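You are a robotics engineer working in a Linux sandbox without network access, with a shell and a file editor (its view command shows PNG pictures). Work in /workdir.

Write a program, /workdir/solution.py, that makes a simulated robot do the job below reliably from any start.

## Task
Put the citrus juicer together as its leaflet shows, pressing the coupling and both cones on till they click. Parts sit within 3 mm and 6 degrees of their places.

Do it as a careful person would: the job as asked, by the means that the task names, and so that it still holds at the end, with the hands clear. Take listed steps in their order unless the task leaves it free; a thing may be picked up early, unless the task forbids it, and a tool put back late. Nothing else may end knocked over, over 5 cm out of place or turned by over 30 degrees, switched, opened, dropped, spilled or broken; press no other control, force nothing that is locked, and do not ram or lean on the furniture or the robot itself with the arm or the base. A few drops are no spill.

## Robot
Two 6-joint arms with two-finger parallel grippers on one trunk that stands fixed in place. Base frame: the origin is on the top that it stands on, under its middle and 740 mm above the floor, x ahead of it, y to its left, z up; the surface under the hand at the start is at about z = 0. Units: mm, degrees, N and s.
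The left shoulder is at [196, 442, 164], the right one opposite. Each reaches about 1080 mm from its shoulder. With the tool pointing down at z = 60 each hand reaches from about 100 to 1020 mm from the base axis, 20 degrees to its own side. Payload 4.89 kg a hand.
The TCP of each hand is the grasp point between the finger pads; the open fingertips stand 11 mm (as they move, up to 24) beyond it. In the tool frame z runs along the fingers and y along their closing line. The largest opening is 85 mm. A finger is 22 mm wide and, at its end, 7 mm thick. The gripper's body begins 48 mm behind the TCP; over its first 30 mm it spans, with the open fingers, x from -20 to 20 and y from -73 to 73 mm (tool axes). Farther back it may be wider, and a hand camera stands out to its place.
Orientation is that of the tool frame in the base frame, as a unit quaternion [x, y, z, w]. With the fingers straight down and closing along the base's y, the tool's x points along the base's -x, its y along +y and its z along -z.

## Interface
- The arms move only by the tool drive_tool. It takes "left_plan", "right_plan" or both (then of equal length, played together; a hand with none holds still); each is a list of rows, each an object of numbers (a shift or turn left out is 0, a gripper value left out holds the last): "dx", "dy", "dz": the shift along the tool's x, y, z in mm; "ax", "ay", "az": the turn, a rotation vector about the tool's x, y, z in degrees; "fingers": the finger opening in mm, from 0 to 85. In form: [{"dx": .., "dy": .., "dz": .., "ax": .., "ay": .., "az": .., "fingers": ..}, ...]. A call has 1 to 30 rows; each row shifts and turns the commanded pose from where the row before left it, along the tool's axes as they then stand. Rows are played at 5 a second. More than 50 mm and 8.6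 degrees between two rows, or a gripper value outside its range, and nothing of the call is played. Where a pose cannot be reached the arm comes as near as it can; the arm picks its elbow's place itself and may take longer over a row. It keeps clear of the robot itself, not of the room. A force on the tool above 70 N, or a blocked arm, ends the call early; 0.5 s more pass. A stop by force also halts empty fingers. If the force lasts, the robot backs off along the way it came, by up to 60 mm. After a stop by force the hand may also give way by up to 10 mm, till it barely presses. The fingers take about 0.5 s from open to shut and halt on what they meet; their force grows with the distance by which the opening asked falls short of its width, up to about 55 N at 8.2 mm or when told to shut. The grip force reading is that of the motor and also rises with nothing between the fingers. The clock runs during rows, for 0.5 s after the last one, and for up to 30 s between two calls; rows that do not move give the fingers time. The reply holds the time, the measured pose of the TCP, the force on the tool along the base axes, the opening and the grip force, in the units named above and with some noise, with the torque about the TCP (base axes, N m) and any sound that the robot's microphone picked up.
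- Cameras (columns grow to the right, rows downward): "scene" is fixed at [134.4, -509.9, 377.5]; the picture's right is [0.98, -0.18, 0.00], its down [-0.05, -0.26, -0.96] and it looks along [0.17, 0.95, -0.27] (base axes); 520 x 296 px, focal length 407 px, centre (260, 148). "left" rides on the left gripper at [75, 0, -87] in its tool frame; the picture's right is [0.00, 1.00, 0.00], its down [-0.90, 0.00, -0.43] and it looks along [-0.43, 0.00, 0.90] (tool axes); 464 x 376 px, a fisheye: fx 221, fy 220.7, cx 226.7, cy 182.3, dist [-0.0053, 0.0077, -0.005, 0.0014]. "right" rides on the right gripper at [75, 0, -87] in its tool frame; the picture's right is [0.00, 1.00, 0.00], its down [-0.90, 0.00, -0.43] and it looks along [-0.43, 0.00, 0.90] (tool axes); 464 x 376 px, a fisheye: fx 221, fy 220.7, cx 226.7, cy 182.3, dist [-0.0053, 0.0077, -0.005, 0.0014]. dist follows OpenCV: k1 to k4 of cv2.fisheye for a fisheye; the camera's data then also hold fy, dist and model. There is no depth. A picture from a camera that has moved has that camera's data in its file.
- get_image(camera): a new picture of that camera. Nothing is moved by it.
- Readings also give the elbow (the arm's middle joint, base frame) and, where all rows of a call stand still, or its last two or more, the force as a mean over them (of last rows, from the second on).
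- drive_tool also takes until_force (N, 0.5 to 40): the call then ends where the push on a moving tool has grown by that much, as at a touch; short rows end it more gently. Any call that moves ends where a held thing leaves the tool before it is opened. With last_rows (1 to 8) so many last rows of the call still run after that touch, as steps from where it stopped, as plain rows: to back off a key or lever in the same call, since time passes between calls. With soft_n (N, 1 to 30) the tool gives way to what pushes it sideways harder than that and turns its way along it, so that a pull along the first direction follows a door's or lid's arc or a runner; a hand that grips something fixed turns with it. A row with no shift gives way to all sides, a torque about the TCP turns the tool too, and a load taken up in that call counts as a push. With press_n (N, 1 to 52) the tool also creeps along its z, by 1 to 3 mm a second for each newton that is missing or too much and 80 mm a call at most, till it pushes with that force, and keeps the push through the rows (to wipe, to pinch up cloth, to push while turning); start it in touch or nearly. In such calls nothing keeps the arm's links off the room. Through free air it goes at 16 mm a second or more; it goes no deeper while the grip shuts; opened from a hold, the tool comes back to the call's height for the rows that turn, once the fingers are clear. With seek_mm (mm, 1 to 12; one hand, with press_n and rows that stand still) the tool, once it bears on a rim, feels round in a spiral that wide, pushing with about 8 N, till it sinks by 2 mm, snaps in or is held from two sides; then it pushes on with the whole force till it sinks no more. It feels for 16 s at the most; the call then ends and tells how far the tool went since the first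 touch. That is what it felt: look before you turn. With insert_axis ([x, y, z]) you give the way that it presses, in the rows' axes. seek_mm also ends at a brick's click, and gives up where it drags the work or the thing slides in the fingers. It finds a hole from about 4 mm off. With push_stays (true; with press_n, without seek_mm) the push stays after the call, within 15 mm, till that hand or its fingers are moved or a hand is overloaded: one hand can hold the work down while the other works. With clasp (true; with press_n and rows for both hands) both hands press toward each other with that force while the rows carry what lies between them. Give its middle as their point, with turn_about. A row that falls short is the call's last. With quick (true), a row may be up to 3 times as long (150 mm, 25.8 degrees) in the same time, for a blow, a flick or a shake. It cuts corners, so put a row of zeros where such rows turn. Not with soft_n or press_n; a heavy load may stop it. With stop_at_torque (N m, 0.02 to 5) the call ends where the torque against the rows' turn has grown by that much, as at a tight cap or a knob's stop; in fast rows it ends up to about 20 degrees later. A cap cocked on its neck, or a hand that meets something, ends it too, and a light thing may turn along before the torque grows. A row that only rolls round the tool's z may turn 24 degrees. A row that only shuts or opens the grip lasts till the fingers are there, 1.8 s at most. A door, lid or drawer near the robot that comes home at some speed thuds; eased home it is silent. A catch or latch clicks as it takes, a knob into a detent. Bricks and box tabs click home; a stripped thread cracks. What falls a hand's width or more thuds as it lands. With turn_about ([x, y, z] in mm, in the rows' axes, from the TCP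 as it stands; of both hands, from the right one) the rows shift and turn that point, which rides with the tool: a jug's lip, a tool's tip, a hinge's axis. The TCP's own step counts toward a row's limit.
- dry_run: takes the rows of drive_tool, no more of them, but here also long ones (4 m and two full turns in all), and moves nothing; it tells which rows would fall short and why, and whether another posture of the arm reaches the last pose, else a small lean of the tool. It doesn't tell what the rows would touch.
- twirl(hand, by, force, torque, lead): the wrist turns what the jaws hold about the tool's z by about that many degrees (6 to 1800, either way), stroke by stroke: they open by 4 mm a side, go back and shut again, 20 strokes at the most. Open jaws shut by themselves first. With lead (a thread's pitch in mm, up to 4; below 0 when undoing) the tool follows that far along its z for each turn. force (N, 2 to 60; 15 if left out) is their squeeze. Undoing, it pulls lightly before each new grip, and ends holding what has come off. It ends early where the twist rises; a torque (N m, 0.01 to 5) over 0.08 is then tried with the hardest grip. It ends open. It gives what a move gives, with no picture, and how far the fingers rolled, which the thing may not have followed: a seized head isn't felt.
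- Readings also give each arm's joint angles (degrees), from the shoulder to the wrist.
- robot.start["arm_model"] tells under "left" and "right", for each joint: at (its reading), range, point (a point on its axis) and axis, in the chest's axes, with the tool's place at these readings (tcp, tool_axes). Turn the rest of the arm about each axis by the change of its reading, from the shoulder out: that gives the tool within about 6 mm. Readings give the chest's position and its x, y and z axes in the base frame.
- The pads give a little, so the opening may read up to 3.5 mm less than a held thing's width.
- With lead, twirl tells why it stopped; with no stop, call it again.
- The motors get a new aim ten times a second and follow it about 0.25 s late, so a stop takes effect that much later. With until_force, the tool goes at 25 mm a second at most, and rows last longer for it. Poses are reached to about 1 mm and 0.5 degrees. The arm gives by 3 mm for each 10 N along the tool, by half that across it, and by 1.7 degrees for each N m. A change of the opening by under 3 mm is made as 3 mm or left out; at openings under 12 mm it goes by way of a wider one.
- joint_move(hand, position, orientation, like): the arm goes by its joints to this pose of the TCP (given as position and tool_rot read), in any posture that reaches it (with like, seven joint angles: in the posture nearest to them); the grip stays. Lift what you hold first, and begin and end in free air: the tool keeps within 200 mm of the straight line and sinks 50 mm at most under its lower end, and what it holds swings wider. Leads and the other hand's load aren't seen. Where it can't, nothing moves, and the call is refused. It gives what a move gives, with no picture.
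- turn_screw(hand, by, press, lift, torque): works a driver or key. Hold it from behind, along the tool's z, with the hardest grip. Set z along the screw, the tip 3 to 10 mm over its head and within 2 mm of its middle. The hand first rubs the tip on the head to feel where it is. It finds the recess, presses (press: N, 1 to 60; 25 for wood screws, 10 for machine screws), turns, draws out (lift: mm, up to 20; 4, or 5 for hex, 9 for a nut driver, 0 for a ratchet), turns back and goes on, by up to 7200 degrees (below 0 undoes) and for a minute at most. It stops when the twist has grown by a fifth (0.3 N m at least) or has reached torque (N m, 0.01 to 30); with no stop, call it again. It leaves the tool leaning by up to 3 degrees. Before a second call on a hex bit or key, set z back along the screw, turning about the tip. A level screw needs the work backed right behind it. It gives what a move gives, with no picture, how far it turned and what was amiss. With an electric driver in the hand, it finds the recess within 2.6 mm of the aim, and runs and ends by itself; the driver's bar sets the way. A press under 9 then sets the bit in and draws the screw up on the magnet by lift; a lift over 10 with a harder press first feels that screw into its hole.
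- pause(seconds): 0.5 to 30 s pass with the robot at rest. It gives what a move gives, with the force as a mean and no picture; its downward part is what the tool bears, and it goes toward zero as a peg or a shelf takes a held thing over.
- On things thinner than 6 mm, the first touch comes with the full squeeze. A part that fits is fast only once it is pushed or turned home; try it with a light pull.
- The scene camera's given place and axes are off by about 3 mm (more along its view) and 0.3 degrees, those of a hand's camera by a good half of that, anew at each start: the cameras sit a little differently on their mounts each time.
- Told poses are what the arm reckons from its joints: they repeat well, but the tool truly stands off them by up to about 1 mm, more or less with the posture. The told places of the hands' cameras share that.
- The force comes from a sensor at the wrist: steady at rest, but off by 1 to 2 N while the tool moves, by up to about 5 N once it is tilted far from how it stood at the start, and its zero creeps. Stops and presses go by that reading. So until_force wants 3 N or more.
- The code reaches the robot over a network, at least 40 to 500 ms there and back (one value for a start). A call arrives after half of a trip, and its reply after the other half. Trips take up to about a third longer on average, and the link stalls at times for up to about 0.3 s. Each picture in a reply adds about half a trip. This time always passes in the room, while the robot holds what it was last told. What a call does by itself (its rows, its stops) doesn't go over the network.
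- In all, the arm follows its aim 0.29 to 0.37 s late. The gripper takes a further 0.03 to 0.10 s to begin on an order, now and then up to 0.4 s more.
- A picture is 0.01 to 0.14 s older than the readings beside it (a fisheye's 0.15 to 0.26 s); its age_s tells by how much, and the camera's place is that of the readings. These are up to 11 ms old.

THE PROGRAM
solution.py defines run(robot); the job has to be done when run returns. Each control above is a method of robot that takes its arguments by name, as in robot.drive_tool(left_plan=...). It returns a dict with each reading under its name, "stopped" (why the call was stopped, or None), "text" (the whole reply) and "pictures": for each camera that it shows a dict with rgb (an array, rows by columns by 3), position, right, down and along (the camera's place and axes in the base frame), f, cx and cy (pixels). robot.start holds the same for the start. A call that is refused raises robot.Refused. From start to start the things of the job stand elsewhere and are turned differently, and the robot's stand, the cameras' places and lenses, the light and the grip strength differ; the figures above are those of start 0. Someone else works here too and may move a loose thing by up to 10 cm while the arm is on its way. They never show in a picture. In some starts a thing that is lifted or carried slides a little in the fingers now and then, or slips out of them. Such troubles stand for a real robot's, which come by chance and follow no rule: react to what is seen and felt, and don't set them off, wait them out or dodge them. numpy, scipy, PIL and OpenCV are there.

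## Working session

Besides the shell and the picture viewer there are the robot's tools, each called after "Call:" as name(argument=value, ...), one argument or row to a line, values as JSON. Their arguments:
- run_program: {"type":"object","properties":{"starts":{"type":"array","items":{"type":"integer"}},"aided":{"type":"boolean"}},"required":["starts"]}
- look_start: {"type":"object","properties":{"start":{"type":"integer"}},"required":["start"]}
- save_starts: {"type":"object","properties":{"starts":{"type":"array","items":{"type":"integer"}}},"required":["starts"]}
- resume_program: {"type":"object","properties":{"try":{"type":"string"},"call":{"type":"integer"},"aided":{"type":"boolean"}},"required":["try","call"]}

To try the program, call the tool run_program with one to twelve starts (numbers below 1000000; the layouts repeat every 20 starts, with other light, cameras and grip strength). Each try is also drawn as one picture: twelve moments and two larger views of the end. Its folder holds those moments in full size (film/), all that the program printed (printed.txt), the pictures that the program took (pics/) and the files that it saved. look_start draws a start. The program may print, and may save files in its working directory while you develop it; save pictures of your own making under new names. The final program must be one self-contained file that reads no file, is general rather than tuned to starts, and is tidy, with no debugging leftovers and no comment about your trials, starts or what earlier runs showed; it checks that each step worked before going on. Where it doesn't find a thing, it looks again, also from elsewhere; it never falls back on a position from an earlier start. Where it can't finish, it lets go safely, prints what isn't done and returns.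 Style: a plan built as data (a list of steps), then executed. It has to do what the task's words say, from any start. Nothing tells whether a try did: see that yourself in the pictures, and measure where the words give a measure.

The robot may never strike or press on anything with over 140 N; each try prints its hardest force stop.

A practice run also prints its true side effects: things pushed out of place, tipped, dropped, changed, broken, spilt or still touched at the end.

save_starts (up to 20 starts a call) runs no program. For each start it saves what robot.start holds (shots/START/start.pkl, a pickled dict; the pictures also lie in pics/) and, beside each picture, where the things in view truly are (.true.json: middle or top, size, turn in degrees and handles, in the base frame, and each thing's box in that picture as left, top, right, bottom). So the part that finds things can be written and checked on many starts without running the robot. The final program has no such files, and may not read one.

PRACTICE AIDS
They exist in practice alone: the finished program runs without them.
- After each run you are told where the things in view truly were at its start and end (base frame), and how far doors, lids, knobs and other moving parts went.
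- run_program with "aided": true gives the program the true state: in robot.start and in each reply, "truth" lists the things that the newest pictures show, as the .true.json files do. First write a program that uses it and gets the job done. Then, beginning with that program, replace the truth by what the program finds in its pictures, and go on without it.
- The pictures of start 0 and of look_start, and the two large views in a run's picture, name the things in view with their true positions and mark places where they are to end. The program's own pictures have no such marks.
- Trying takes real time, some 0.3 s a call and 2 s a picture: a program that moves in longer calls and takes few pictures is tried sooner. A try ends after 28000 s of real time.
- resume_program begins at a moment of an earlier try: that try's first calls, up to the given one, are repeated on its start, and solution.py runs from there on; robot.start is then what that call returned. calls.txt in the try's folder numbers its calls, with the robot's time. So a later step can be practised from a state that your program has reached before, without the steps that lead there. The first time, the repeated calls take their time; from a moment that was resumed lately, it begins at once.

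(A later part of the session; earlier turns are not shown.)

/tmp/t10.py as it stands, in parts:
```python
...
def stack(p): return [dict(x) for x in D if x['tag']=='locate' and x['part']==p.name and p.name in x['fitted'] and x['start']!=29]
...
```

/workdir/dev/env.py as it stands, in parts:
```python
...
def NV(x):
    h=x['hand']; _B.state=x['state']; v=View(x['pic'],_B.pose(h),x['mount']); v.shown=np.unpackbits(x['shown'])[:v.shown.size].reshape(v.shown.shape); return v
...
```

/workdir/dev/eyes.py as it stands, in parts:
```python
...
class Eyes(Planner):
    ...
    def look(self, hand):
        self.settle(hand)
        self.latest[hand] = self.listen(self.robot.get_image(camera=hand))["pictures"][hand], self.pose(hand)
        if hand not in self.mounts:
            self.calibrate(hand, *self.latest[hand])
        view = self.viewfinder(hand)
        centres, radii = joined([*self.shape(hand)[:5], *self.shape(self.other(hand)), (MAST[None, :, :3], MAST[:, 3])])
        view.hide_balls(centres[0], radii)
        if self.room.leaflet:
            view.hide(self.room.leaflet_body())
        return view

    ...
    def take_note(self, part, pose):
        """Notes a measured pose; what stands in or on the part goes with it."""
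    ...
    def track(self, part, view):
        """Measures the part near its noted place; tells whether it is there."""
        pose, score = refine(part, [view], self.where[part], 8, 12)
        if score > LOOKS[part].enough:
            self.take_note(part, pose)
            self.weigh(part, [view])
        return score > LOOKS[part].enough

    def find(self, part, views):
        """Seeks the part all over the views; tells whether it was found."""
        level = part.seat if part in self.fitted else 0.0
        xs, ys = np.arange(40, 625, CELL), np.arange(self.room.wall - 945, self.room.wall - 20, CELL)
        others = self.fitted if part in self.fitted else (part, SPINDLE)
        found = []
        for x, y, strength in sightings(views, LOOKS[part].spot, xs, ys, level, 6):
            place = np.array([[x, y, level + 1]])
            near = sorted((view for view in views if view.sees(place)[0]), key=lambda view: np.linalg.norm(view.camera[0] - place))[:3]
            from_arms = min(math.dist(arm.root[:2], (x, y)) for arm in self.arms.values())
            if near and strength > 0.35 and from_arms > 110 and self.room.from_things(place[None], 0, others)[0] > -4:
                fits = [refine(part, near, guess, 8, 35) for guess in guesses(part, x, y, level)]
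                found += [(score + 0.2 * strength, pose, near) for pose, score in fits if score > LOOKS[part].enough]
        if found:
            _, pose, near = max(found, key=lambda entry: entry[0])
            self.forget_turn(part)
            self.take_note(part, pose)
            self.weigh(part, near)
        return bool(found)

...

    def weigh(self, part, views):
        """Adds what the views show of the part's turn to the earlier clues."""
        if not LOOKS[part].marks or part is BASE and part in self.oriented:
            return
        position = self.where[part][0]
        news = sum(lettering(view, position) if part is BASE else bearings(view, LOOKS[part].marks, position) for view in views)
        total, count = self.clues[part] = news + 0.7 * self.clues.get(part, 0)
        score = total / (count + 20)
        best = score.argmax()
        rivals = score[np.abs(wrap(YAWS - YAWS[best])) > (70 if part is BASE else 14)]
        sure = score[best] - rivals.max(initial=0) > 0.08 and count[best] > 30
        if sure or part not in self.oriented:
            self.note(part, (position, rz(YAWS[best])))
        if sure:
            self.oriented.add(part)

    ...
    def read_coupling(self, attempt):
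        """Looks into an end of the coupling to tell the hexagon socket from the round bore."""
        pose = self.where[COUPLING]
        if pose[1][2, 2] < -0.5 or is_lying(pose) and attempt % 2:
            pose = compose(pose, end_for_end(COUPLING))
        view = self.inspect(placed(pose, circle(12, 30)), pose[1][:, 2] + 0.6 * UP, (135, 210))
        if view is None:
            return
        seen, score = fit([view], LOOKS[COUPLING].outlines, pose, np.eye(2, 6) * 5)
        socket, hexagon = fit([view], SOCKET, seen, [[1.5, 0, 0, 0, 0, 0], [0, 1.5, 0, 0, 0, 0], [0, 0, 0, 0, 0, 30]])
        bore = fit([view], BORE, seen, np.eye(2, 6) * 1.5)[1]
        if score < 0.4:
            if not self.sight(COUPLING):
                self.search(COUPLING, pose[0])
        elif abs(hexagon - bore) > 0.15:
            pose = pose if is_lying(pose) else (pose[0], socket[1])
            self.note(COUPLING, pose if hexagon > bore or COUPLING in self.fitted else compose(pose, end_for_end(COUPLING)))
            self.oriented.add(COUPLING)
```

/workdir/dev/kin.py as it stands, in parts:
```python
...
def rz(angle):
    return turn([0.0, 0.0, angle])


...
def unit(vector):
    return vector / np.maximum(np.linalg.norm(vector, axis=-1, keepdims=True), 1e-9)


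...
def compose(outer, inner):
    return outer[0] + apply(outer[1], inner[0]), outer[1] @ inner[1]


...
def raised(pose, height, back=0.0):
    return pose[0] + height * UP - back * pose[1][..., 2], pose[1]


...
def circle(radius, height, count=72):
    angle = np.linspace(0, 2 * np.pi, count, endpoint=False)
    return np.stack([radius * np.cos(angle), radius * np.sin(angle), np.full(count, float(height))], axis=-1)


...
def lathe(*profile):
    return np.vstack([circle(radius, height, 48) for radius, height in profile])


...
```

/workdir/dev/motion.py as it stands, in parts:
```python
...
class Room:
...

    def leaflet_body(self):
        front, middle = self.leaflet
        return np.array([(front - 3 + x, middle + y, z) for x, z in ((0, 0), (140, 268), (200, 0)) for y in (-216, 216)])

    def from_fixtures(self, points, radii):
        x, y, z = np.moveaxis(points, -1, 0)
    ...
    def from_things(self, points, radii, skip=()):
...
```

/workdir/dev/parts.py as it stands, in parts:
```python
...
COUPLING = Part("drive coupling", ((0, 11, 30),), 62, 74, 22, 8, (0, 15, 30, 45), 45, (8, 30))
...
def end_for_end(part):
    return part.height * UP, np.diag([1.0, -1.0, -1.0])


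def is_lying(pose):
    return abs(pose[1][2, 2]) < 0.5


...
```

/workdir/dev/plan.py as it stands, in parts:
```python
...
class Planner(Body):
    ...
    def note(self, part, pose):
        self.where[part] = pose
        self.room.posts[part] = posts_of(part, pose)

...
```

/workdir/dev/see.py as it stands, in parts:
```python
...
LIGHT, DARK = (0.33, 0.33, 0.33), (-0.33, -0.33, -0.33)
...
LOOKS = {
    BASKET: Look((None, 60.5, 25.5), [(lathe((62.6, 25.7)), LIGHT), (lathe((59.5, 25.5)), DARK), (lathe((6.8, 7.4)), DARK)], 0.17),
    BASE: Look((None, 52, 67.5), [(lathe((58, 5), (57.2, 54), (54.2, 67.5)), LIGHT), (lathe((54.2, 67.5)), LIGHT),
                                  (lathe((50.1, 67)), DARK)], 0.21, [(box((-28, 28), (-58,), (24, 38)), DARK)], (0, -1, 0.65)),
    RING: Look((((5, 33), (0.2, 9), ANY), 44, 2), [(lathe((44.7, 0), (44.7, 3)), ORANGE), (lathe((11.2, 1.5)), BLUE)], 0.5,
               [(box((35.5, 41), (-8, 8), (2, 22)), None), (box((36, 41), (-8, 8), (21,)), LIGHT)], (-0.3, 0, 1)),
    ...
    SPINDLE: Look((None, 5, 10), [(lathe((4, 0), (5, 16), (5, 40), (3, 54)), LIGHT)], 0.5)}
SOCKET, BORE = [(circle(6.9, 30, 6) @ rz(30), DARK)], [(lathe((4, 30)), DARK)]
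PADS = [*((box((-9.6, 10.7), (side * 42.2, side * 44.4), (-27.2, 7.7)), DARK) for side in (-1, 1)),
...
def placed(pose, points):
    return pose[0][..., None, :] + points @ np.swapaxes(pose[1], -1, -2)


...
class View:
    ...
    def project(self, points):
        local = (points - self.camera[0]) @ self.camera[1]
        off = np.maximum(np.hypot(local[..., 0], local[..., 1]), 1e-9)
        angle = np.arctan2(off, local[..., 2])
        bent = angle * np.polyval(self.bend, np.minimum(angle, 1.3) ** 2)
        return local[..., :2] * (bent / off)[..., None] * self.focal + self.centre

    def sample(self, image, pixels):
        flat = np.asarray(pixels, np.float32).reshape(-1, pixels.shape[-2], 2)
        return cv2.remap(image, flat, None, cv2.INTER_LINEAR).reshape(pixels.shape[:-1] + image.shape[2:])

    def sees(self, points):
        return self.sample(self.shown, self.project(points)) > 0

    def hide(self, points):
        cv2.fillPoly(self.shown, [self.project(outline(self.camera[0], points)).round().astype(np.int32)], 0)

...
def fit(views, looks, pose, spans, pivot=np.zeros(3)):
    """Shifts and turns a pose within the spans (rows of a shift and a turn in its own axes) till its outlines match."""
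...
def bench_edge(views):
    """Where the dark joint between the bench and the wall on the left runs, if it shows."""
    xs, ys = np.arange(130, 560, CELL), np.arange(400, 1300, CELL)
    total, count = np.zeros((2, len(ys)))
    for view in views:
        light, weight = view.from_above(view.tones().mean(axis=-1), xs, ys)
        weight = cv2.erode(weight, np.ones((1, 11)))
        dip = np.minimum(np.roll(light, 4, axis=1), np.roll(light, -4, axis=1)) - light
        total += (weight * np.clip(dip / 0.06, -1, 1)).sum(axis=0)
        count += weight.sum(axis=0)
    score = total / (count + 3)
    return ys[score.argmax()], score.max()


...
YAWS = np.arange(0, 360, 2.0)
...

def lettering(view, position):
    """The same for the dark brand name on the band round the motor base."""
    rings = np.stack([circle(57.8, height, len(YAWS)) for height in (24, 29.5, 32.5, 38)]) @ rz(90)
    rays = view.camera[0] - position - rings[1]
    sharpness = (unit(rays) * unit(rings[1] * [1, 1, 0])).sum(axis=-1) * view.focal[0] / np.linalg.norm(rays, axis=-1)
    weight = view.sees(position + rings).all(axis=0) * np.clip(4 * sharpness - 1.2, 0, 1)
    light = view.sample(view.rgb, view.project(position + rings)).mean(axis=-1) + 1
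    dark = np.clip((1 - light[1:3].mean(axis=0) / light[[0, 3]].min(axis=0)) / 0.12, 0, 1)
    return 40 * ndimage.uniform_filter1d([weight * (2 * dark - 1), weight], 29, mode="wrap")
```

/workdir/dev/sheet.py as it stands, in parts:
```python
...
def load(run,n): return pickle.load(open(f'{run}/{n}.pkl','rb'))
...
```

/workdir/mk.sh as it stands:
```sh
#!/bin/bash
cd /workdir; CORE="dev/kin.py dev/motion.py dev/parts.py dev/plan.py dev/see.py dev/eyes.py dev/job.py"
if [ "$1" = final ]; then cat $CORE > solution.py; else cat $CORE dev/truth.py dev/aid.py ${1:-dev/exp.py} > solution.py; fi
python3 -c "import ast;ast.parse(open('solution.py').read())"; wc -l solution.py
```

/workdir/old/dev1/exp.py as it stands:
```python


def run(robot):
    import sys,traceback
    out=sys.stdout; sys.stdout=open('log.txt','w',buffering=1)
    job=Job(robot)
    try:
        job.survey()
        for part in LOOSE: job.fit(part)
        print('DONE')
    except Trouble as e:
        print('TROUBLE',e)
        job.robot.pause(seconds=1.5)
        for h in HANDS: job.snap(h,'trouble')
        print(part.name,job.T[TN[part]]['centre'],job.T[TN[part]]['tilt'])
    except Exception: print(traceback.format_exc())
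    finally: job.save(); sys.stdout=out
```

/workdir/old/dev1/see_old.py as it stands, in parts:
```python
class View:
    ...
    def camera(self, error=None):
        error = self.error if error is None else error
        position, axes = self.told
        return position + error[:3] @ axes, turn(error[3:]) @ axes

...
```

View /workdir/v/a.png

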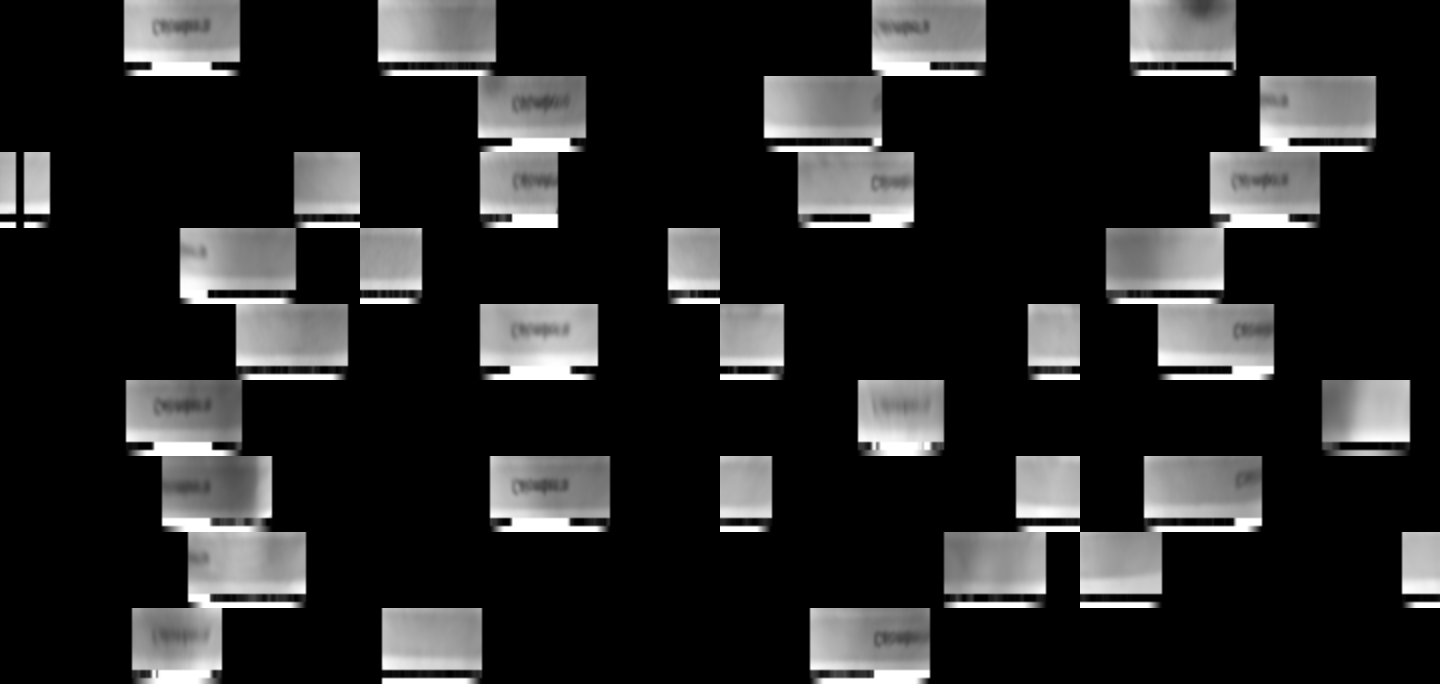

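```bash
cd /workdir; python3 - <<'E'
import re
def sub(f,a,b):
    s=open(f).read(); assert s.count(a)==1,(f,a,s.count(a)); open(f,'w').write(s.replace(a,b))
s=open('dev/see.py').read()
i=s.index('def lettering')
s=s[:i]+'''def lettering(view, position):
    """The same for the dark brand name on the band round the motor base."""
    band = np.stack([circle(57.8, height, len(YAWS)) for height in range(16, 47)]) @ rz(90)
    rays = view.camera[0] - position - band[15]
    sharpness = (unit(rays) * unit(band[15] * [1, 1, 0])).sum(axis=-1) * view.focal[0] / np.linalg.norm(rays, axis=-1)
    weight = view.sees(position + band[6:-6]).all(axis=0) * np.clip(4 * sharpness - 1, 0, 1)
    light = view.sample(view.rgb, view.project(position + band)).mean(axis=-1) + 1
    dark = np.clip((1 - light / ndimage.grey_closing(light, (11, 1)))[11:20].max(axis=0) / 0.13, 0, 1)
    return 55 * ndimage.uniform_filter1d([weight * (2 * dark - 1), weight], 29, mode="wrap")


def socket_turn(view, pose):
    """By how much the coupling's hexagon socket is turned against the pose."""
    light = view.sample(view.rgb, view.project(placed(pose, circle(5.2, 30, 60)))).mean(axis=-1)
    return -np.angle(np.fft.rfft(light)[6], deg=True) / 6
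'''
open('dev/see.py','w').write(s)
sub('dev/see.py','SOCKET, BORE = [(circle(6.9, 30, 6) @ rz(30), DARK)], [(lathe((4, 30)), DARK)]','SOCKET, BORE = [(lathe((5.4, 30)), DARK)], [(lathe((3.7, 30)), DARK)]')
sub('dev/see.py','(0, -1, 0.65))','(0, -1, 0.8))')
sub('dev/eyes.py','''        if self.room.leaflet:
            view.hide(self.room.leaflet_body())
''','')
sub('dev/eyes.py','''        for view in views:
            view.hide(self.room.leaflet_body())
''','')
sub('dev/motion.py','''    def leaflet_body(self):
        front, middle = self.leaflet
        return np.array([(front - 3 + x, middle + y, z) for x, z in ((0, 0), (140, 268), (200, 0)) for y in (-216, 216)])

''','')
sub('dev/eyes.py','''            from_arms = min(math.dist(arm.root[:2], (x, y)) for arm in self.arms.values())
            if near and strength > 0.35 and from_arms > 110 and self.room.from_things(place[None], 0, others)[0] > -4:
''','''            free = min(self.room.from_things(place[None], -4, others)[0], self.room.from_fixtures(place[None], part.radius - 25)[0],
                       *(math.dist(arm.root[:2], (x, y)) - 110 for arm in self.arms.values()))
            if near and strength > 0.35 and free > 0:
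''')
sub('dev/eyes.py','''            self.take_note(part, pose)
            self.weigh(part, [view])
''','''            if unit(view.camera[0] - raised(pose, part.height)[0])[2] > 0.6:
                self.take_note(part, pose)
            self.weigh(part, [view], pose[0])
''')
sub('dev/eyes.py','self.weigh(part, near)','self.weigh(part, near, pose[0])')
sub('dev/eyes.py','def weigh(self, part, views):','def weigh(self, part, views, position):')
sub('dev/eyes.py','''        position = self.where[part][0]
        news''','''        news''')
sub('dev/eyes.py','self.note(part, (position, rz(YAWS[best])))','self.note(part, (self.where[part][0], rz(YAWS[best])))')
sub('dev/eyes.py','''        socket, hexagon = fit([view], SOCKET, seen, [[1.5, 0, 0, 0, 0, 0], [0, 1.5, 0, 0, 0, 0], [0, 0, 0, 0, 0, 30]])
        bore = fit([view], BORE, seen, np.eye(2, 6) * 1.5)[1]
''','''        (socket, wide), (_, narrow) = (fit([view], hole, seen, np.eye(2, 6) * 1.5) for hole in (SOCKET, BORE))
''')
sub('dev/eyes.py','''        elif abs(hexagon - bore) > 0.15:
            pose = pose if is_lying(pose) else (pose[0], socket[1])
            self.note(COUPLING, pose if hexagon > bore or COUPLING in self.fitted else compose(pose, end_for_end(COUPLING)))
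''','''        elif abs(wide - narrow) > 0.08:
            pose = pose if is_lying(pose) else (pose[0], pose[1] @ rz(socket_turn(view, socket)))
            self.note(COUPLING, pose if wide > narrow or COUPLING in self.fitted else compose(pose, end_for_end(COUPLING)))
''')
E
cat > /tmp/c4.py <<'E'
exec(open('/workdir/dev/env.py').read())
D=pickle.load(open('/tmp/cpl.pkl','rb')); ims=[]
for s,i,x,hexend,p in sorted(D,key=lambda d:d[3]):
    v=NV(x); 
    if v.sees(p[0][None])[0]==0: v.shown[:]=1
    ray=unit(v.camera[0]-placed(p,np.array([[0,0,30.]]))[0])
    if ray@p[1][:,2]<0.4: continue
    seen,score=fit([v],LOOKS[COUPLING].outlines,(p[0],p[1]@rz(12)),np.eye(2,6)*5)
    (socket, wide), (_, narrow) = (fit([v], hole, seen, np.eye(2, 6) * 1.5) for hole in (SOCKET, BORE))
    print('hex ' if hexend else 'bore','%.2f'%(wide-narrow),'%.0f'%socket_turn(v,socket),end=' | ')
E
python3 /tmp/c4.py; cat dev/kin.py | sed -n 1,75p
```

```text
bore -0.19 -10 | bore -0.23 -13 | bore -0.26 25 | bore -0.21 2 | bore -0.25 12 | bore -0.21 -9 | bore -0.17 14 | bore -0.17 21 | bore -0.24 -9 | bore -0.19 -15 | bore -0.25 19 | bore -0.21 0 | bore -0.27 -20 | bore -0.25 13 | bore -0.14 -17 | bore -0.25 -4 | bore -0.32 4 | bore -0.26 8 | bore -0.15 29 | bore -0.06 -2 | hex  0.13 -12 | hex  0.20 -12 | hex  0.28 -12 | hex  0.20 -12 | hex  0.14 -13 | hex  0.23 -12 | hex  0.12 -14 | hex  0.17 -10 | hex  0.21 -12 | hex  0.23 -12 | hex  0.21 -12 | hex  0.12 -13 | hex  0.10 -13 | hex  0.11 -12 | import math
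from dataclasses import dataclass
from typing import NamedTuple

import cv2
import numpy as np
from scipy import ndimage
from scipy.optimize import least_squares
from scipy.sparse.csgraph import shortest_path
from scipy.spatial.transform import Rotation

UP = np.array([0.0, 0.0, 1.0])
DOWN = np.diag([-1.0, 1.0, -1.0])
HANDS = ("left", "right")


def turn(vector):
    return Rotation.from_rotvec(vector, degrees=True).as_matrix()


def turn_of(matrix):
    return Rotation.from_matrix(matrix).as_rotvec(degrees=True)


def rz(angle):
    return turn([0.0, 0.0, angle])


def ry(angle):
    return turn([0.0, angle, 0.0])


def unit(vector):
    return vector / np.maximum(np.linalg.norm(vector, axis=-1, keepdims=True), 1e-9)


def wrap(angle, period=360.0):
    return (angle + period / 2) % period - period / 2


def apply(axes, vector):
    return (axes @ np.asarray(vector, float)[..., None])[..., 0]


def compose(outer, inner):
    return outer[0] + apply(outer[1], inner[0]), outer[1] @ inner[1]


def inverse(pose):
    return -pose[1].T @ pose[0], pose[1].T


def stacked(poses):
    return np.array([pose[0] for pose in poses]), np.array([pose[1] for pose in poses])


def pick_out(poses, index):
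    return poses[0][index], poses[1][index]


def raised(pose, height, back=0.0):
    return pose[0] + height * UP - back * pose[1][..., 2], pose[1]


def heading_of(vector):
    return math.degrees(math.atan2(vector[1], vector[0]))


def circle(radius, height, count=72):
    angle = np.linspace(0, 2 * np.pi, count, endpoint=False)
    return np.stack([radius * np.cos(angle), radius * np.sin(angle), np.full(count, float(height))], axis=-1)


def box(*sides):
    return np.stack(np.meshgrid(*sides, indexing="ij"), axis=-1).reshape(-1, len(sides)).astype(float)
```

```bash
cd /workdir; cat /tmp/t11.py; time python3 /tmp/t11.py 2>&1 | tail -50
```

```text
exec(open('/workdir/dev/env.py').read())
class Fake:
    start=_start
    def pause(s,seconds): return s.x['state']
    def get_image(s,camera): return {'pictures':{camera:s.x['pic']}}
for s,S in allshots(9,10,11,21):
    X=[x for x in S if x['tag']=='survey']; T={}
    for x in X: T.update(x['truth'])
    R=Fake(); E=Eyes(R); views=[]; t0=time.time()
    for x in X:
        R.x=x; views.append(E.look(x['hand'])); edge,sc=bench_edge(views)
        E.room.wall=edge+10 if sc>0.3 else max(E.room.wall,x['state'][x['hand']+'_position'][1]+330)
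    f,m,sc=leaflet_place(views,E.room.wall-10); E.room.leaflet=(f,m); E.room.right_end=E.room.wall-960
    for v in views: v.hide(E.room.leaflet_body())
    out=[]
    for p in LOOKS:
        if p is SPINDLE: continue
        if not E.find(p,views): out.append(p.name+' MISSING'); continue
        t=truepose(T,p); d=np.linalg.norm(middle_of(p,E.where[p])-middle_of(p,t))
        if d>5: out.append('%s off %.0f'%(p.name,d))
        if p in (RING,PITCHER,BASE):
            a=wrap(yaw_of(E.where[p])-yaw_of(t))
            if p in E.oriented and abs(a)>2.5 or p not in E.oriented and p is not BASE: out.append('%s yaw %.0f %s'%(p.name,a,p in E.oriented))
    print(s,'wall',E.room.wall,[E.mounts[h].round(1) for h in HANDS],out,'%.1fs'%(time.time()-t0),flush=True)
Traceback (most recent call last):
  File "/tmp/t11.py", line 14, in <module>
    for v in views: v.hide(E.room.leaflet_body())
                           ^^^^^^^^^^^^^^^^^^^
AttributeError: 'Room' object has no attribute 'leaflet_body'
real	0m1.293s
user	0m1.286s
sys	0m0.141s
```

```bash
cd /workdir; sed -i '/leaflet_body/d' /tmp/t11.py; time python3 /tmp/t11.py 2>&1 | sed 's/\[array.*)\] //' | tail -50
```

```text
0 wall 806.0 [] 2.3s
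5 wall 1007.0 [] 2.8s
9 wall 1052.0 ['juice pitcher yaw 130 False'] 2.7s
1 wall 554.0 [] 1.9s
10 wall 551.0 ['pulp control ring yaw -1 False'] 1.8s
11 wall 857.0 [] 2.3s
2 wall 551.0 [] 1.8s
3 wall 851.0 [] 2.3s
4 wall 752.0 [] 2.2s
6 wall 647.0 ['pulp basket off 5'] 2.1s
7 wall 548.0 [] 2.0s
8 wall 551.0 [] 1.8s
12 wall 551.0 [] 1.7s
13 wall 551.0 [] 1.9s
14 wall 953.0 [] 2.6s
15 wall 650.0 [] 2.1s
16 wall 857.0 [] 2.4s
17 wall 854.0 [] 2.4s
18 wall 551.0 [] 1.8s
19 wall 953.0 [] 2.5s
20 wall 809.0 ['dust cover off 6'] 1.8s
22 wall 551.0 [] 1.3s
23 wall 857.0 [] 2.4s
24 wall 752.0 [] 2.4s
25 wall 1007.0 [] 2.7s
26 wall 653.0 [] 2.2s
27 wall 551.0 ['juice pitcher yaw 1 False'] 1.9s
28 wall 551.0 [] 1.9s
29 wall 1052.0 ['juice pitcher yaw 134 False'] 2.8s
31 wall 854.0 [] 2.7s
32 wall 554.0 [] 2.0s
37 wall 854.0 [] 2.6s
real	1m12.144s
user	1m8.919s
sys	0m1.415s
```

```bash
cd /workdir; ./mk.sh; cat dev/exp.py
```

```text
1547 solution.py
def run(robot): devrun(robot,whole)
```

Call:
run_program(
  starts=[0,1,2,3],
  aided=true,
)

```text
start 0: the program ran to its end; ended at 735 s after 538 calls; force stops 0; side effects: none; picture: runs/023_start0/film.png
truly, at the start (base frame, mm): juicer motor base middle [350.0, 291.0, 37.0], turned 0.0 degrees; drive spindle middle [209.0, 456.0, 31.0], turned -65.0 degrees; juice pitcher middle [445.0, 516.0, 30.0], turned 0.0 degrees; pulp basket middle [421.0, 120.0, 13.0], turned -41.0 degrees; pulp control ring middle [188.0, 322.0, 12.0], turned 35.0 degrees; dust cover middle [334.0, 731.0, 32.0], turned -39.0 degrees; drive coupling middle [384.0, 396.0, 11.0], turned -76.0 degrees; lime cone middle [289.0, 69.0, 17.0], turned -173.0 degrees; lemon cone middle [286.0, 534.0, 23.0], turned -175.0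 degrees; brass thumb nut middle [326.0, -175.0, 8.0], turned -90.0 degrees; brass thumb nut middle [271.0, -175.0, 8.0], turned -90.0 degrees; glass vase middle [441.0, -305.0, 50.0], turned -90.0 degrees; stand post middle [276.0, -247.0, 51.0], turned -90.0 degrees; glass vase middle [361.0, -305.0, 50.0], turned -90.0 degrees; spindle holder middle [209.0, 456.0, 9.0], turned -65.0 degrees; stand post middle [276.0, -303.0, 51.0], turned -90.0 degrees
truly, at the end (base frame, mm): juicer motor base middle [350.0, 290.0, 37.0], turned 0.0 degrees; drive spindle middle [350.0, 290.0, 103.0], turned -46.0 degrees; juice pitcher middle [360.0, 291.0, 92.0], turned 3.0 degrees; pulp basket middle [421.0, 120.0, 13.0], turned -41.0 degrees; pulp control ring middle [188.0, 322.0, 12.0], turned 35.0 degrees; dust cover middle [334.0, 731.0, 32.0], turned -39.0 degrees; drive coupling middle [350.0, 290.0, 77.0], turned 72.0 degrees; lime cone middle [289.0, 69.0, 17.0], turned -173.0 degrees; lemon cone middle [286.0, 534.0, 23.0], turned -175.0 degrees; spindle holder middle [209.0, 456.0, 9.0], turned -65.0 degrees; brass thumb nut middle [271.0, -175.0, 8.0], turned -90.0 degrees; brass thumb nut middle [326.0, -175.0, 8.0], turned -90.0 degrees; stand post middle [276.0, -247.0, 51.0], turned -90.0 degrees; post holder middle [276.0, -275.0, 10.0], turned -90.0 degrees; stand post middle [276.0, -303.0, 51.0], turned -90.0 degrees; glass vase middle [361.0, -305.0, 50.0], turned -90.0 degrees

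start 1: the program ran to its end; ended at 1022 s after 649 calls; force stops 0; side effects: none; picture: runs/023_start1/film.png
truly, at the start (base frame, mm): juicer motor base middle [408.0, 129.0, 37.0], turned 104.0 degrees; drive spindle middle [244.0, 199.0, 31.0], turned -72.0 degrees; juice pitcher middle [443.0, 290.0, 30.0], turned 1.0 degrees; pulp basket middle [413.0, -54.0, 13.0], turned 8.0 degrees; pulp control ring middle [209.0, -155.0, 12.0], turned 42.0 degrees; dust cover middle [402.0, 461.0, 32.0], turned 153.0 degrees; drive coupling middle [166.0, 206.0, 11.0], turned -88.0 degrees; lime cone middle [289.0, 21.0, 17.0], turned -62.0 degrees; lemon cone middle [253.0, 400.0, 23.0], turned -73.0 degrees; citrus juicer leaflet middle [640.0, 100.0, 133.0], turned -90.0 degrees; spindle holder middle [244.0, 199.0, 9.0], turned -72.0 degrees
truly, at the end (base frame, mm): juicer motor base middle [422.0, 120.0, 37.0], turned 120.0 degrees; juice pitcher middle [413.0, 116.0, 92.0], turned -159.0 degrees; pulp basket middle [413.0, -54.0, 13.0], turned 8.0 degrees; pulp control ring middle [209.0, -155.0, 12.0], turned 42.0 degrees; dust cover middle [402.0, 461.0, 32.0], turned 153.0 degrees; drive coupling middle [422.0, 120.0, 78.0], turned 122.0 degrees; lime cone middle [289.0, 21.0, 17.0], turned -62.0 degrees; lemon cone middle [253.0, 400.0, 23.0], turned -73.0 degrees; brass thumb nut middle [271.0, -425.0, 8.0], turned -90.0 degrees; stand post middle [276.0, -497.0, 51.0], turned -90.0 degrees; brass thumb nut middle [326.0, -425.0, 8.0], turned -90.0 degrees; stand post middle [276.0, -553.0, 51.0], turned -90.0 degrees; post holder middle [276.0, -525.0, 10.0], turned -90.0 degrees; glass vase middle [361.0, -555.0,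 50.0], turned -90.0 degrees; glass vase middle [441.0, -555.0, 50.0], turned -90.0 degrees

start 2: the program ran to its end; ended at 869 s after 543 calls; force stops 0; side effects: none; picture: runs/023_start2/film.png
truly, at the start (base frame, mm): juicer motor base middle [395.0, 46.0, 37.0], turned -57.0 degrees; drive spindle middle [241.0, 240.0, 31.0], turned -100.0 degrees; juice pitcher middle [434.0, 261.0, 30.0], turned 27.0 degrees; pulp basket middle [455.0, -156.0, 13.0], turned -85.0 degrees; pulp control ring middle [283.0, -314.0, 12.0], turned -114.0 degrees; dust cover middle [247.0, 412.0, 32.0], turned 83.0 degrees; drive coupling middle [137.0, -71.0, 11.0], turned -155.0 degrees; lime cone middle [141.0, 34.0, 17.0], turned -126.0 degrees; lemon cone middle [264.0, 124.0, 23.0], turned 92.0 degrees; citrus juicer leaflet middle [640.0, 100.0, 133.0], turned -90.0 degrees; spindle holder middle [241.0, 240.0, 9.0], turned -100.0 degrees; glass vase middle [441.0, -555.0, 50.0], turned -90.0 degrees; brass thumb nut middle [326.0, -425.0, 8.0], turned -90.0 degrees; glass vase middle [361.0, -555.0, 50.0], turned -90.0 degrees; glass vase middle [494.0, -630.0, 50.0], turned -90.0 degrees
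truly, at the end (base frame, mm): juicer motor base middle [376.0, 48.0, 37.0], turned -78.0 degrees; drive spindle middle [376.0, 49.0, 103.0], turned -129.0 degrees; juice pitcher middle [368.0, 43.0, 92.0], turned -151.0 degrees; pulp basket middle [455.0, -156.0, 13.0], turned -85.0 degrees; pulp control ring middle [283.0, -314.0, 12.0], turned -114.0 degrees; dust cover middle [247.0, 412.0, 32.0], turned 83.0 degrees; drive coupling middle [376.0, 48.0, 77.0], turned 111.0 degrees; lime cone middle [141.0, 34.0, 17.0], turned -126.0 degrees; lemon cone middle [264.0, 124.0, 23.0], turned 92.0 degrees; brass thumb nut middle [326.0, -425.0, 8.0], turned -90.0 degrees; brass thumb nut middle [271.0, -425.0, 8.0], turned -90.0 degrees; stand post middle [276.0, -497.0, 51.0], turned -90.0 degrees; stand post middle [276.0, -553.0, 51.0], turned -90.0 degrees; post holder middle [276.0, -525.0, 10.0], turned -90.0 degrees; glass vase middle [361.0, -555.0, 50.0], turned -90.0 degrees; spindle holder middle [241.0, 240.0, 9.0], turned -100.0 degrees

start 3: the program ran to its end; ended at 806 s after 409 calls; force stops 0; side effects: none; picture: runs/023_start3/film.png
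truly, at the start (base frame, mm): juicer motor base middle [215.0, 355.0, 37.0], turned 177.0 degrees; drive spindle middle [198.0, 486.0, 31.0], turned -117.0 degrees; juice pitcher middle [429.0, 668.0, 30.0], turned -79.0 degrees; pulp basket middle [211.0, 176.0, 13.0], turned -133.0 degrees; pulp control ring middle [381.0, 51.0, 12.0], turned -102.0 degrees; dust cover middle [176.0, 638.0, 32.0], turned 98.0 degrees; drive coupling middle [343.0, 304.0, 11.0], turned 33.0 degrees; lime cone middle [476.0, 489.0, 17.0], turned 37.0 degrees; lemon cone middle [361.0, 457.0, 23.0], turned 101.0 degrees; spindle holder middle [198.0, 486.0, 9.0], turned -117.0 degrees; brass thumb nut middle [326.0, -125.0, 8.0], turned -90.0 degrees; brass thumb nut middle [271.0, -125.0, 8.0], turned -90.0 degrees; stand post middle [276.0, -197.0, 51.0], turned -90.0 degrees; glass vase middle [361.0, -255.0, 50.0], turned -90.0 degrees; glass vase middle [441.0, -255.0, 50.0], turned -90.0 degrees; stand post middle [276.0, -253.0, 51.0], turned -90.0 degrees
truly, at the end (base frame, mm): juicer motor base middle [255.0, 395.0, 37.0], turned 166.0 degrees; drive spindle middle [257.0, 396.0, 103.0], turned -110.0 degrees; juice pitcher middle [265.0, 393.0, 92.0], turned -11.0 degrees; pulp basket middle [211.0, 176.0, 13.0], turned -133.0 degrees; pulp control ring middle [381.0, 51.0, 12.0], turned -102.0 degrees; dust cover middle [176.0, 638.0, 32.0], turned 98.0 degrees; drive coupling middle [256.0, 395.0, 78.0], turned -110.0 degrees; lime cone middle [476.0, 489.0, 17.0], turned 37.0 degrees; lemon cone middle [361.0, 457.0, 23.0], turned 101.0 degrees; brass thumb nut middle [326.0, -125.0, 8.0], turned -90.0 degrees; brass thumb nut middle [271.0, -125.0, 8.0],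 turned -90.0 degrees; stand post middle [276.0, -197.0, 51.0], turned -90.0 degrees; glass vase middle [441.0, -255.0, 50.0], turned -90.0 degrees; citrus juicer leaflet middle [650.0, 377.0, 133.0], turned -90.0 degrees; glass vase middle [361.0, -255.0, 50.0], turned -90.0 degrees; stand post middle [276.0, -253.0, 51.0], turned -90.0 degrees
```

```bash
cd /workdir; grep -v "^ *[0-9]* *\. \[" runs/023_start0/log.txt | sed -n '19,200p' | cut -c1-170
```

```text
  30  fit drive coupling
  30   pick drive coupling
  37       look 6 l [337. 544. 109.]
  37     read_coupling  [0.67, 0.36, 0.56] True at [383.9 395.7  11. ] yaw -78 lying ERR [-0.1 -0.3  0. ] yaw -2 tilt 91
  37    orient drive coupling at [383.9 395.7  11. ] yaw -78 lying ERR [-0.1 -0.3  0. ] yaw -2 tilt 91
  37    choose left stage [427. 398.  11.] lean 0 w 22
  43    look 7 l [369. 470. 204.]
  43    track drive coupling True 0.71 at [384.1 396.1  11. ] yaw -76 lying ERR [0.1 0.1 0. ] yaw 0 tilt 91
  43    orient drive coupling at [384.1 396.1  11. ] yaw -76 lying ERR [0.1 0.1 0. ] yaw 0 tilt 91
  43    choose left stage [427. 398.  11.] lean 0 w 22
  46    look 8 l [367. 468. 160.]
  46    track drive coupling True 0.68 at [384.3 395.8  11. ] yaw -75 lying ERR [ 0.3 -0.2  0. ] yaw 1 tilt 91
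  52    grip l 0 -> 22.0 [384.4 395.2  24.9] [0.3 0.2 0.9]
  55   set_down drive coupling
  64    grip l 30 -> 31.0 [441.2 390.1  24.8] [0.  0.1 0.6]
  66   pick drive coupling
  66    orient drive coupling at [440. 390.  11.] yaw -30 lying ERR [56. -6.  0.] yaw 46 tilt 91
  66    choose left seat lean 31 w 22
  69    look 9 l [452. 383. 227.]
  69    track drive coupling True 0.7 at [441.9 393.2  11. ] yaw -31 lying ERR [ 0.9 -0.8  0. ] yaw -89 tilt 90
  69    orient drive coupling at [441.9 393.2  11. ] yaw -31 lying ERR [ 0.9 -0.8  0. ] yaw -89 tilt 90
  69    choose left seat lean 31 w 22
  72    look 10 l [435. 399. 187.]
  72    track drive coupling True 0.74 at [442.4 393.2  11. ] yaw -31 lying ERR [ 1.4 -0.8  0. ] yaw -89 tilt 90
  78    grip l 0 -> 22.0 [452.  387.8  27.2] [ 0.1 -0.2  0.4]
  80   insert drive coupling
  80    inspect  NO VANTAGE
  80    inspect  NO VANTAGE
  80    inspect  NO VANTAGE
  80    search motor base
  80     inspect  NO VANTAGE
  84      look 11 l [442. 327. 254.]
  84     find motor base True at [350.2 290.4  37. ] yaw 0 ERR [ 0.2 -0.6  0. ] yaw 0 tilt 0
  95     push 
 100    sink  short 6.2
 100    push 
 106     heard snap
 110    grip l 30 -> 29.5 [350.3 306.6  88.6] [ 2.2 -1.4 -1.4]
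 112   check_seat drive coupling
 120     look 12 l [346. 290. 263.]
 120    track drive coupling True 0.71 at [350.4 291.5  77. ] yaw 89 ERR [0.4 1.5 0. ] yaw 17 tilt 1
 120  fit drive spindle
 120   pick drive spindle
 124       look 13 l [355. 291. 244.]
 124     read_coupling  [0.72, 0.53, 0.33] True at [350.4 291.5  77. ] yaw 74 ERR [0.4 1.5 0. ] yaw 2 tilt 1
 124    orient drive coupling at [350.4 291.5  77. ] yaw 74 ERR [0.4 1.5 0. ] yaw 2 tilt 1
 124    orient drive spindle at [208.8 455.8  31. ] yaw 115 ERR [-0.2 -0.2  0. ] yaw 180 tilt 0
 124    choose right seat lean 10 w 13
 128    NOROUTE right [-0.  0. 54. 54. 90. -0.] [ 68.  63.  24.  86.  80. -92.] [[52.0, 21.0], [577.0, 146.0]] other [ 0.1 -0.4 55.5 55.3 90.1  0. ]
Trying again: the right arm was stopped on its way.
 139   pick drive spindle
 139    orient drive coupling at [350.4 291.5  77. ] yaw 74 ERR [0.4 1.5 0. ] yaw 2 tilt 1
 139    orient drive spindle at [208.8 455.8  31. ] yaw 115 ERR [-0.2 -0.2  0. ] yaw 180 tilt 0
 139    choose right seat lean 10 w 13
 141    look 14 r [304. 420. 216.]
 141    track spindle holder True 0.69 at [208.6 456.    9. ] yaw 115 ERR [-0.4 -0.   0. ] yaw 180 tilt 0
 141    orient drive coupling at [350.4 291.5  77. ] yaw 74 ERR [0.4 1.5 0. ] yaw 2 tilt 1
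 141    orient drive spindle at [208.6 456.   31. ] yaw 115 ERR [-0.4 -0.   0. ] yaw 180 tilt 0
 141    choose right seat lean 10 w 13
 144    look 15 r [296. 423. 171.]
 144    track spindle holder True 0.67 at [208.6 455.8   9. ] yaw 115 ERR [-0.4 -0.2  0. ] yaw -180 tilt 0
 150    grip r 0 -> 13.0 [210.9 455.2  52.4] [ 0.9 -0.6  1. ]
 153   insert drive spindle
 160     look 16 r [436. 205. 216.]
 160    track motor base True 0.65 at [350.2 291.1  37. ] yaw 0 ERR [0.2 1.1 0. ] yaw 0 tilt 0
 172    sink  short 0.6
 173    grip r 21 -> 21.2 [352.7 290.8 124.7] [ 0.1 -0.3  0.6]
 175   check_seat drive spindle
 184     look 17 r [258. 216. 214.]
 184    track motor base True 0.63 at [350.4 290.5  37. ] yaw 0 ERR [0.4 0.5 0. ] yaw 0 tilt 0
 184  fit juice pitcher
 184   pick juice pitcher
 191      look 18 r [352.  88. 136.]
 191     track motor base True 0.29 at [350.4 290.5  37. ] yaw 2 ERR [0.4 0.5 0. ] yaw 2 tilt 0
 191    orient motor base at [350.4 290.5  37. ] yaw 2 ERR [0.4 0.5 0. ] yaw 2 tilt 0
 191    orient juice pitcher at [436.8 515.4  30. ] yaw 0 ERR [ -5.8 -97.8   0. ] yaw 1 tilt 0
 191    choose left seat lean 0 w 30
 198    look 19 l [383. 569. 225.]
 198    track juice pitcher False -0.01 at [436.8 515.4  30. ] yaw 0 ERR [ -5.8 -97.8   0. ] yaw 1 tilt 0
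 198    find juice pitcher True at [444.  614.7  30. ] yaw -2 ERR [1.4 1.5 0. ] yaw -1 tilt 0
 198    orient motor base at [350.4 290.5  37. ] yaw 2 ERR [0.4 0.5 0. ] yaw 2 tilt 0
 198    orient juice pitcher at [444.  614.7  30. ] yaw -2 ERR [1.4 1.5 0. ] yaw -1 tilt 0
 198    choose left seat lean 0 w 30
 201    look 20 l [393. 672. 224.]
 201    track juice pitcher True 0.41 at [443.6 613.3  30. ] yaw -2 ERR [1.  0.2 0. ] yaw -1 tilt 0
 201    orient motor base at [350.4 290.5  37. ] yaw 2 ERR [0.4 0.5 0. ] yaw 2 tilt 0
 201    orient juice pitcher at [443.6 613.3  30. ] yaw -2 ERR [1.  0.2 0. ] yaw -1 tilt 0
 201    choose left seat lean 0 w 30
 204    look 21 l [393. 671. 179.]
 204    track juice pitcher True 0.43 at [444.  613.5  30. ] yaw -2 ERR [1.4 0.3 0. ] yaw -1 tilt 0
 209    grip l 0 -> 29.9 [444.5 613.5  45.3] [ 0.1 -0.6  1.5]
 212   insert juice pitcher
 222     look 22 l [283. 189. 224.]
 222    track motor base True 0.56 at [351.4 290.3  37. ] yaw 2 ERR [1.4 0.3 0. ] yaw 2 tilt 0
 234     push 
 246    sink  short 0.0
 248    grip l 38 -> 38.2 [351.3 289.8 107.3] [0.8 0.2 0.4]
 249   check_seat juice pitcher
 249    inspect  NO VANTAGE
 249    inspect  NO VANTAGE
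 249    inspect  NO VANTAGE
Trying again: the juice pitcher isn't in its seat.
 249   retrieve juice pitcher
 249    inspect  NO VANTAGE
 249    inspect  NO VANTAGE
 249    inspect  NO VANTAGE
 249    search juice pitcher
 249     inspect  NO VANTAGE
 256      look 23 l [425. 306. 261.]
 256     find juice pitcher False at [351.4 290.3  92. ] yaw 2 ERR [ 0.8 -0.2  0. ] yaw -1 tilt 0
 261      look 24 l [234. 308. 262.]
 261     find juice pitcher False at [351.4 290.3  92. ] yaw 2 ERR [ 0.8 -0.2  0. ] yaw -1 tilt 0
 261     inspect  NO VANTAGE
 268      look 25 l [236. 144. 271.]
 268     find juice pitcher False at [351.4 290.3  92. ] yaw 2 ERR [ 0.8 -0.2  0. ] yaw -1 tilt 0
 273      look 26 l [413. 482. 252.]
 273     find juice pitcher False at [351.4 290.3  92. ] yaw 2 ERR [ 0.8 -0.2  0. ] yaw -1 tilt 0
 279      look 27 l [229. 474. 259.]
 279     find juice pitcher False at [351.4 290.3  92. ] yaw 2 ERR [ 0.8 -0.2  0. ] yaw -1 tilt 0
 284      look 28 r [427. -22. 261.]
 284     find juice pitcher False at [351.4 290.3  92. ] yaw 2 ERR [ 0.8 -0.2  0. ] yaw -1 tilt 0
 288      look 29 r [267. -30. 248.]
 288     find juice pitcher False at [351.4 290.3  92. ] yaw 2 ERR [ 0.8 -0.2  0. ] yaw -1 tilt 0
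 294      look 30 l [423. 662. 261.]
 294     find juice pitcher False at [351.4 290.3  92. ] yaw 2 ERR [ 0.8 -0.2  0. ] yaw -1 tilt 0
 301      look 31 l [230. 655. 282.]
 301     find juice pitcher False at [351.4 290.3  92. ] yaw 2 ERR [ 0.8 -0.2  0. ] yaw -1 tilt 0
Trying again: the juice pitcher isn't to be seen.
 301   retrieve juice pitcher
 301    inspect  NO VANTAGE
 301    inspect  NO VANTAGE
 301    inspect  NO VANTAGE
 301    search juice pitcher
 301     inspect  NO VANTAGE
 307      look 32 l [432. 308. 256.]
 307     find juice pitcher False at [351.4 290.3  92. ] yaw 2 ERR [ 0.8 -0.2  0. ] yaw -1 tilt 0
 315      look 33 r [230. 323. 255.]
 315     find juice pitcher False at [351.4 290.3  92. ] yaw 2 ERR [ 0.8 -0.2  0. ] yaw -1 tilt 0
 315     inspect  NO VANTAGE
 320      look 34 r [238. 157. 260.]
 320     find juice pitcher False at [351.4 290.3  92. ] yaw 2 ERR [ 0.8 -0.2  0. ] yaw -1 tilt 0
 330      look 35 l [435. 493. 278.]
 330     find juice pitcher False at [351.4 290.3  92. ] yaw 2 ERR [ 0.8 -0.2  0. ] yaw -1 tilt 0
 334      look 36 l [220. 487. 256.]
 334     find juice pitcher False at [351.4 290.3  92. ] yaw 2 ERR [ 0.8 -0.2  0. ] yaw -1 tilt 0
 339      look 37 r [427. -13. 259.]
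 339     find juice pitcher False at [351.4 290.3  92. ] yaw 2 ERR [ 0.8 -0.2  0. ] yaw -1 tilt 0
 343      look 38 r [242. -23. 265.]
 343     find juice pitcher False at [351.4 290.3  92. ] yaw 2 ERR [ 0.8 -0.2  0. ] yaw -1 tilt 0
 347      look 39 l [420. 650. 261.]
 347     find juice pitcher False at [351.4 290.3  92. ] yaw 2 ERR [ 0.8 -0.2  0. ] yaw -1 tilt 0
 352      look 40 l [235. 654. 285.]
 352     find juice pitcher False at [351.4 290.3  92. ] yaw 2 ERR [ 0.8 -0.2  0. ] yaw -1 tilt 0
Trying again: the juice pitcher isn't to be seen.
 352   retrieve juice pitcher
 352    inspect  NO VANTAGE
 352    inspect  NO VANTAGE
 352    inspect  NO VANTAGE
 352    search juice pitcher
 352     inspect  NO VANTAGE
 364      look 41 l [428. 315. 274.]
 364     find juice pitcher False at [351.4 290.3  92. ] yaw 2 ERR [ 0.8 -0.2  0. ] yaw -1 tilt 0
 368      look 42 l [221. 306. 259.]
 368     find juice pitcher False at [351.4 290.3  92. ] yaw 2 ERR [ 0.8 -0.2  0. ] yaw -1 tilt 0
 368     inspect  NO VANTAGE
 378      look 43 l [233. 145. 257.]
 378     find juice pitcher False at [351.4 290.3  92. ] yaw 2 ERR [ 0.8 -0.2  0. ] yaw -1 tilt 0
 384      look 44 l [447. 481. 258.]
 384     find juice pitcher False at [351.4 290.3  92. ] yaw 2 ERR [ 0.8 -0.2  0. ] yaw -1 tilt 0
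 391      look 45 l [220. 479. 270.]
 391     find juice pitcher False at [351.4 290.3  92. ] yaw 2 ERR [ 0.8 -0.2  0. ] yaw -1 tilt 0
 397      look 46 r [435. -26. 285.]
 397     find juice pitcher False at [351.4 290.3  92. ] yaw 2 ERR [ 0.8 -0.2  0. ] yaw -1 tilt 0
 400      look 47 r [228. -28. 252.]
 400     find juice pitcher False at [351.4 290.3  92. ] yaw 2 ERR [ 0.8 -0.2  0. ] yaw -1 tilt 0
 405      look 48 l [435. 631. 256.]
 405     find juice pitcher False at [351.4 290.3  92. ] yaw 2 ERR [ 0.8 -0.2  0. ] yaw -1 tilt 0
 410      look 49 l [213. 669. 259.]
 410     find juice pitcher False at [351.4 290.3  92. ] yaw 2 ERR [ 0.8 -0.2  0. ] yaw -1 tilt 0
Trying again: the juice pitcher isn't to be seen.
 410   retrieve juice pitcher
 410    inspect  NO VANTAGE
```

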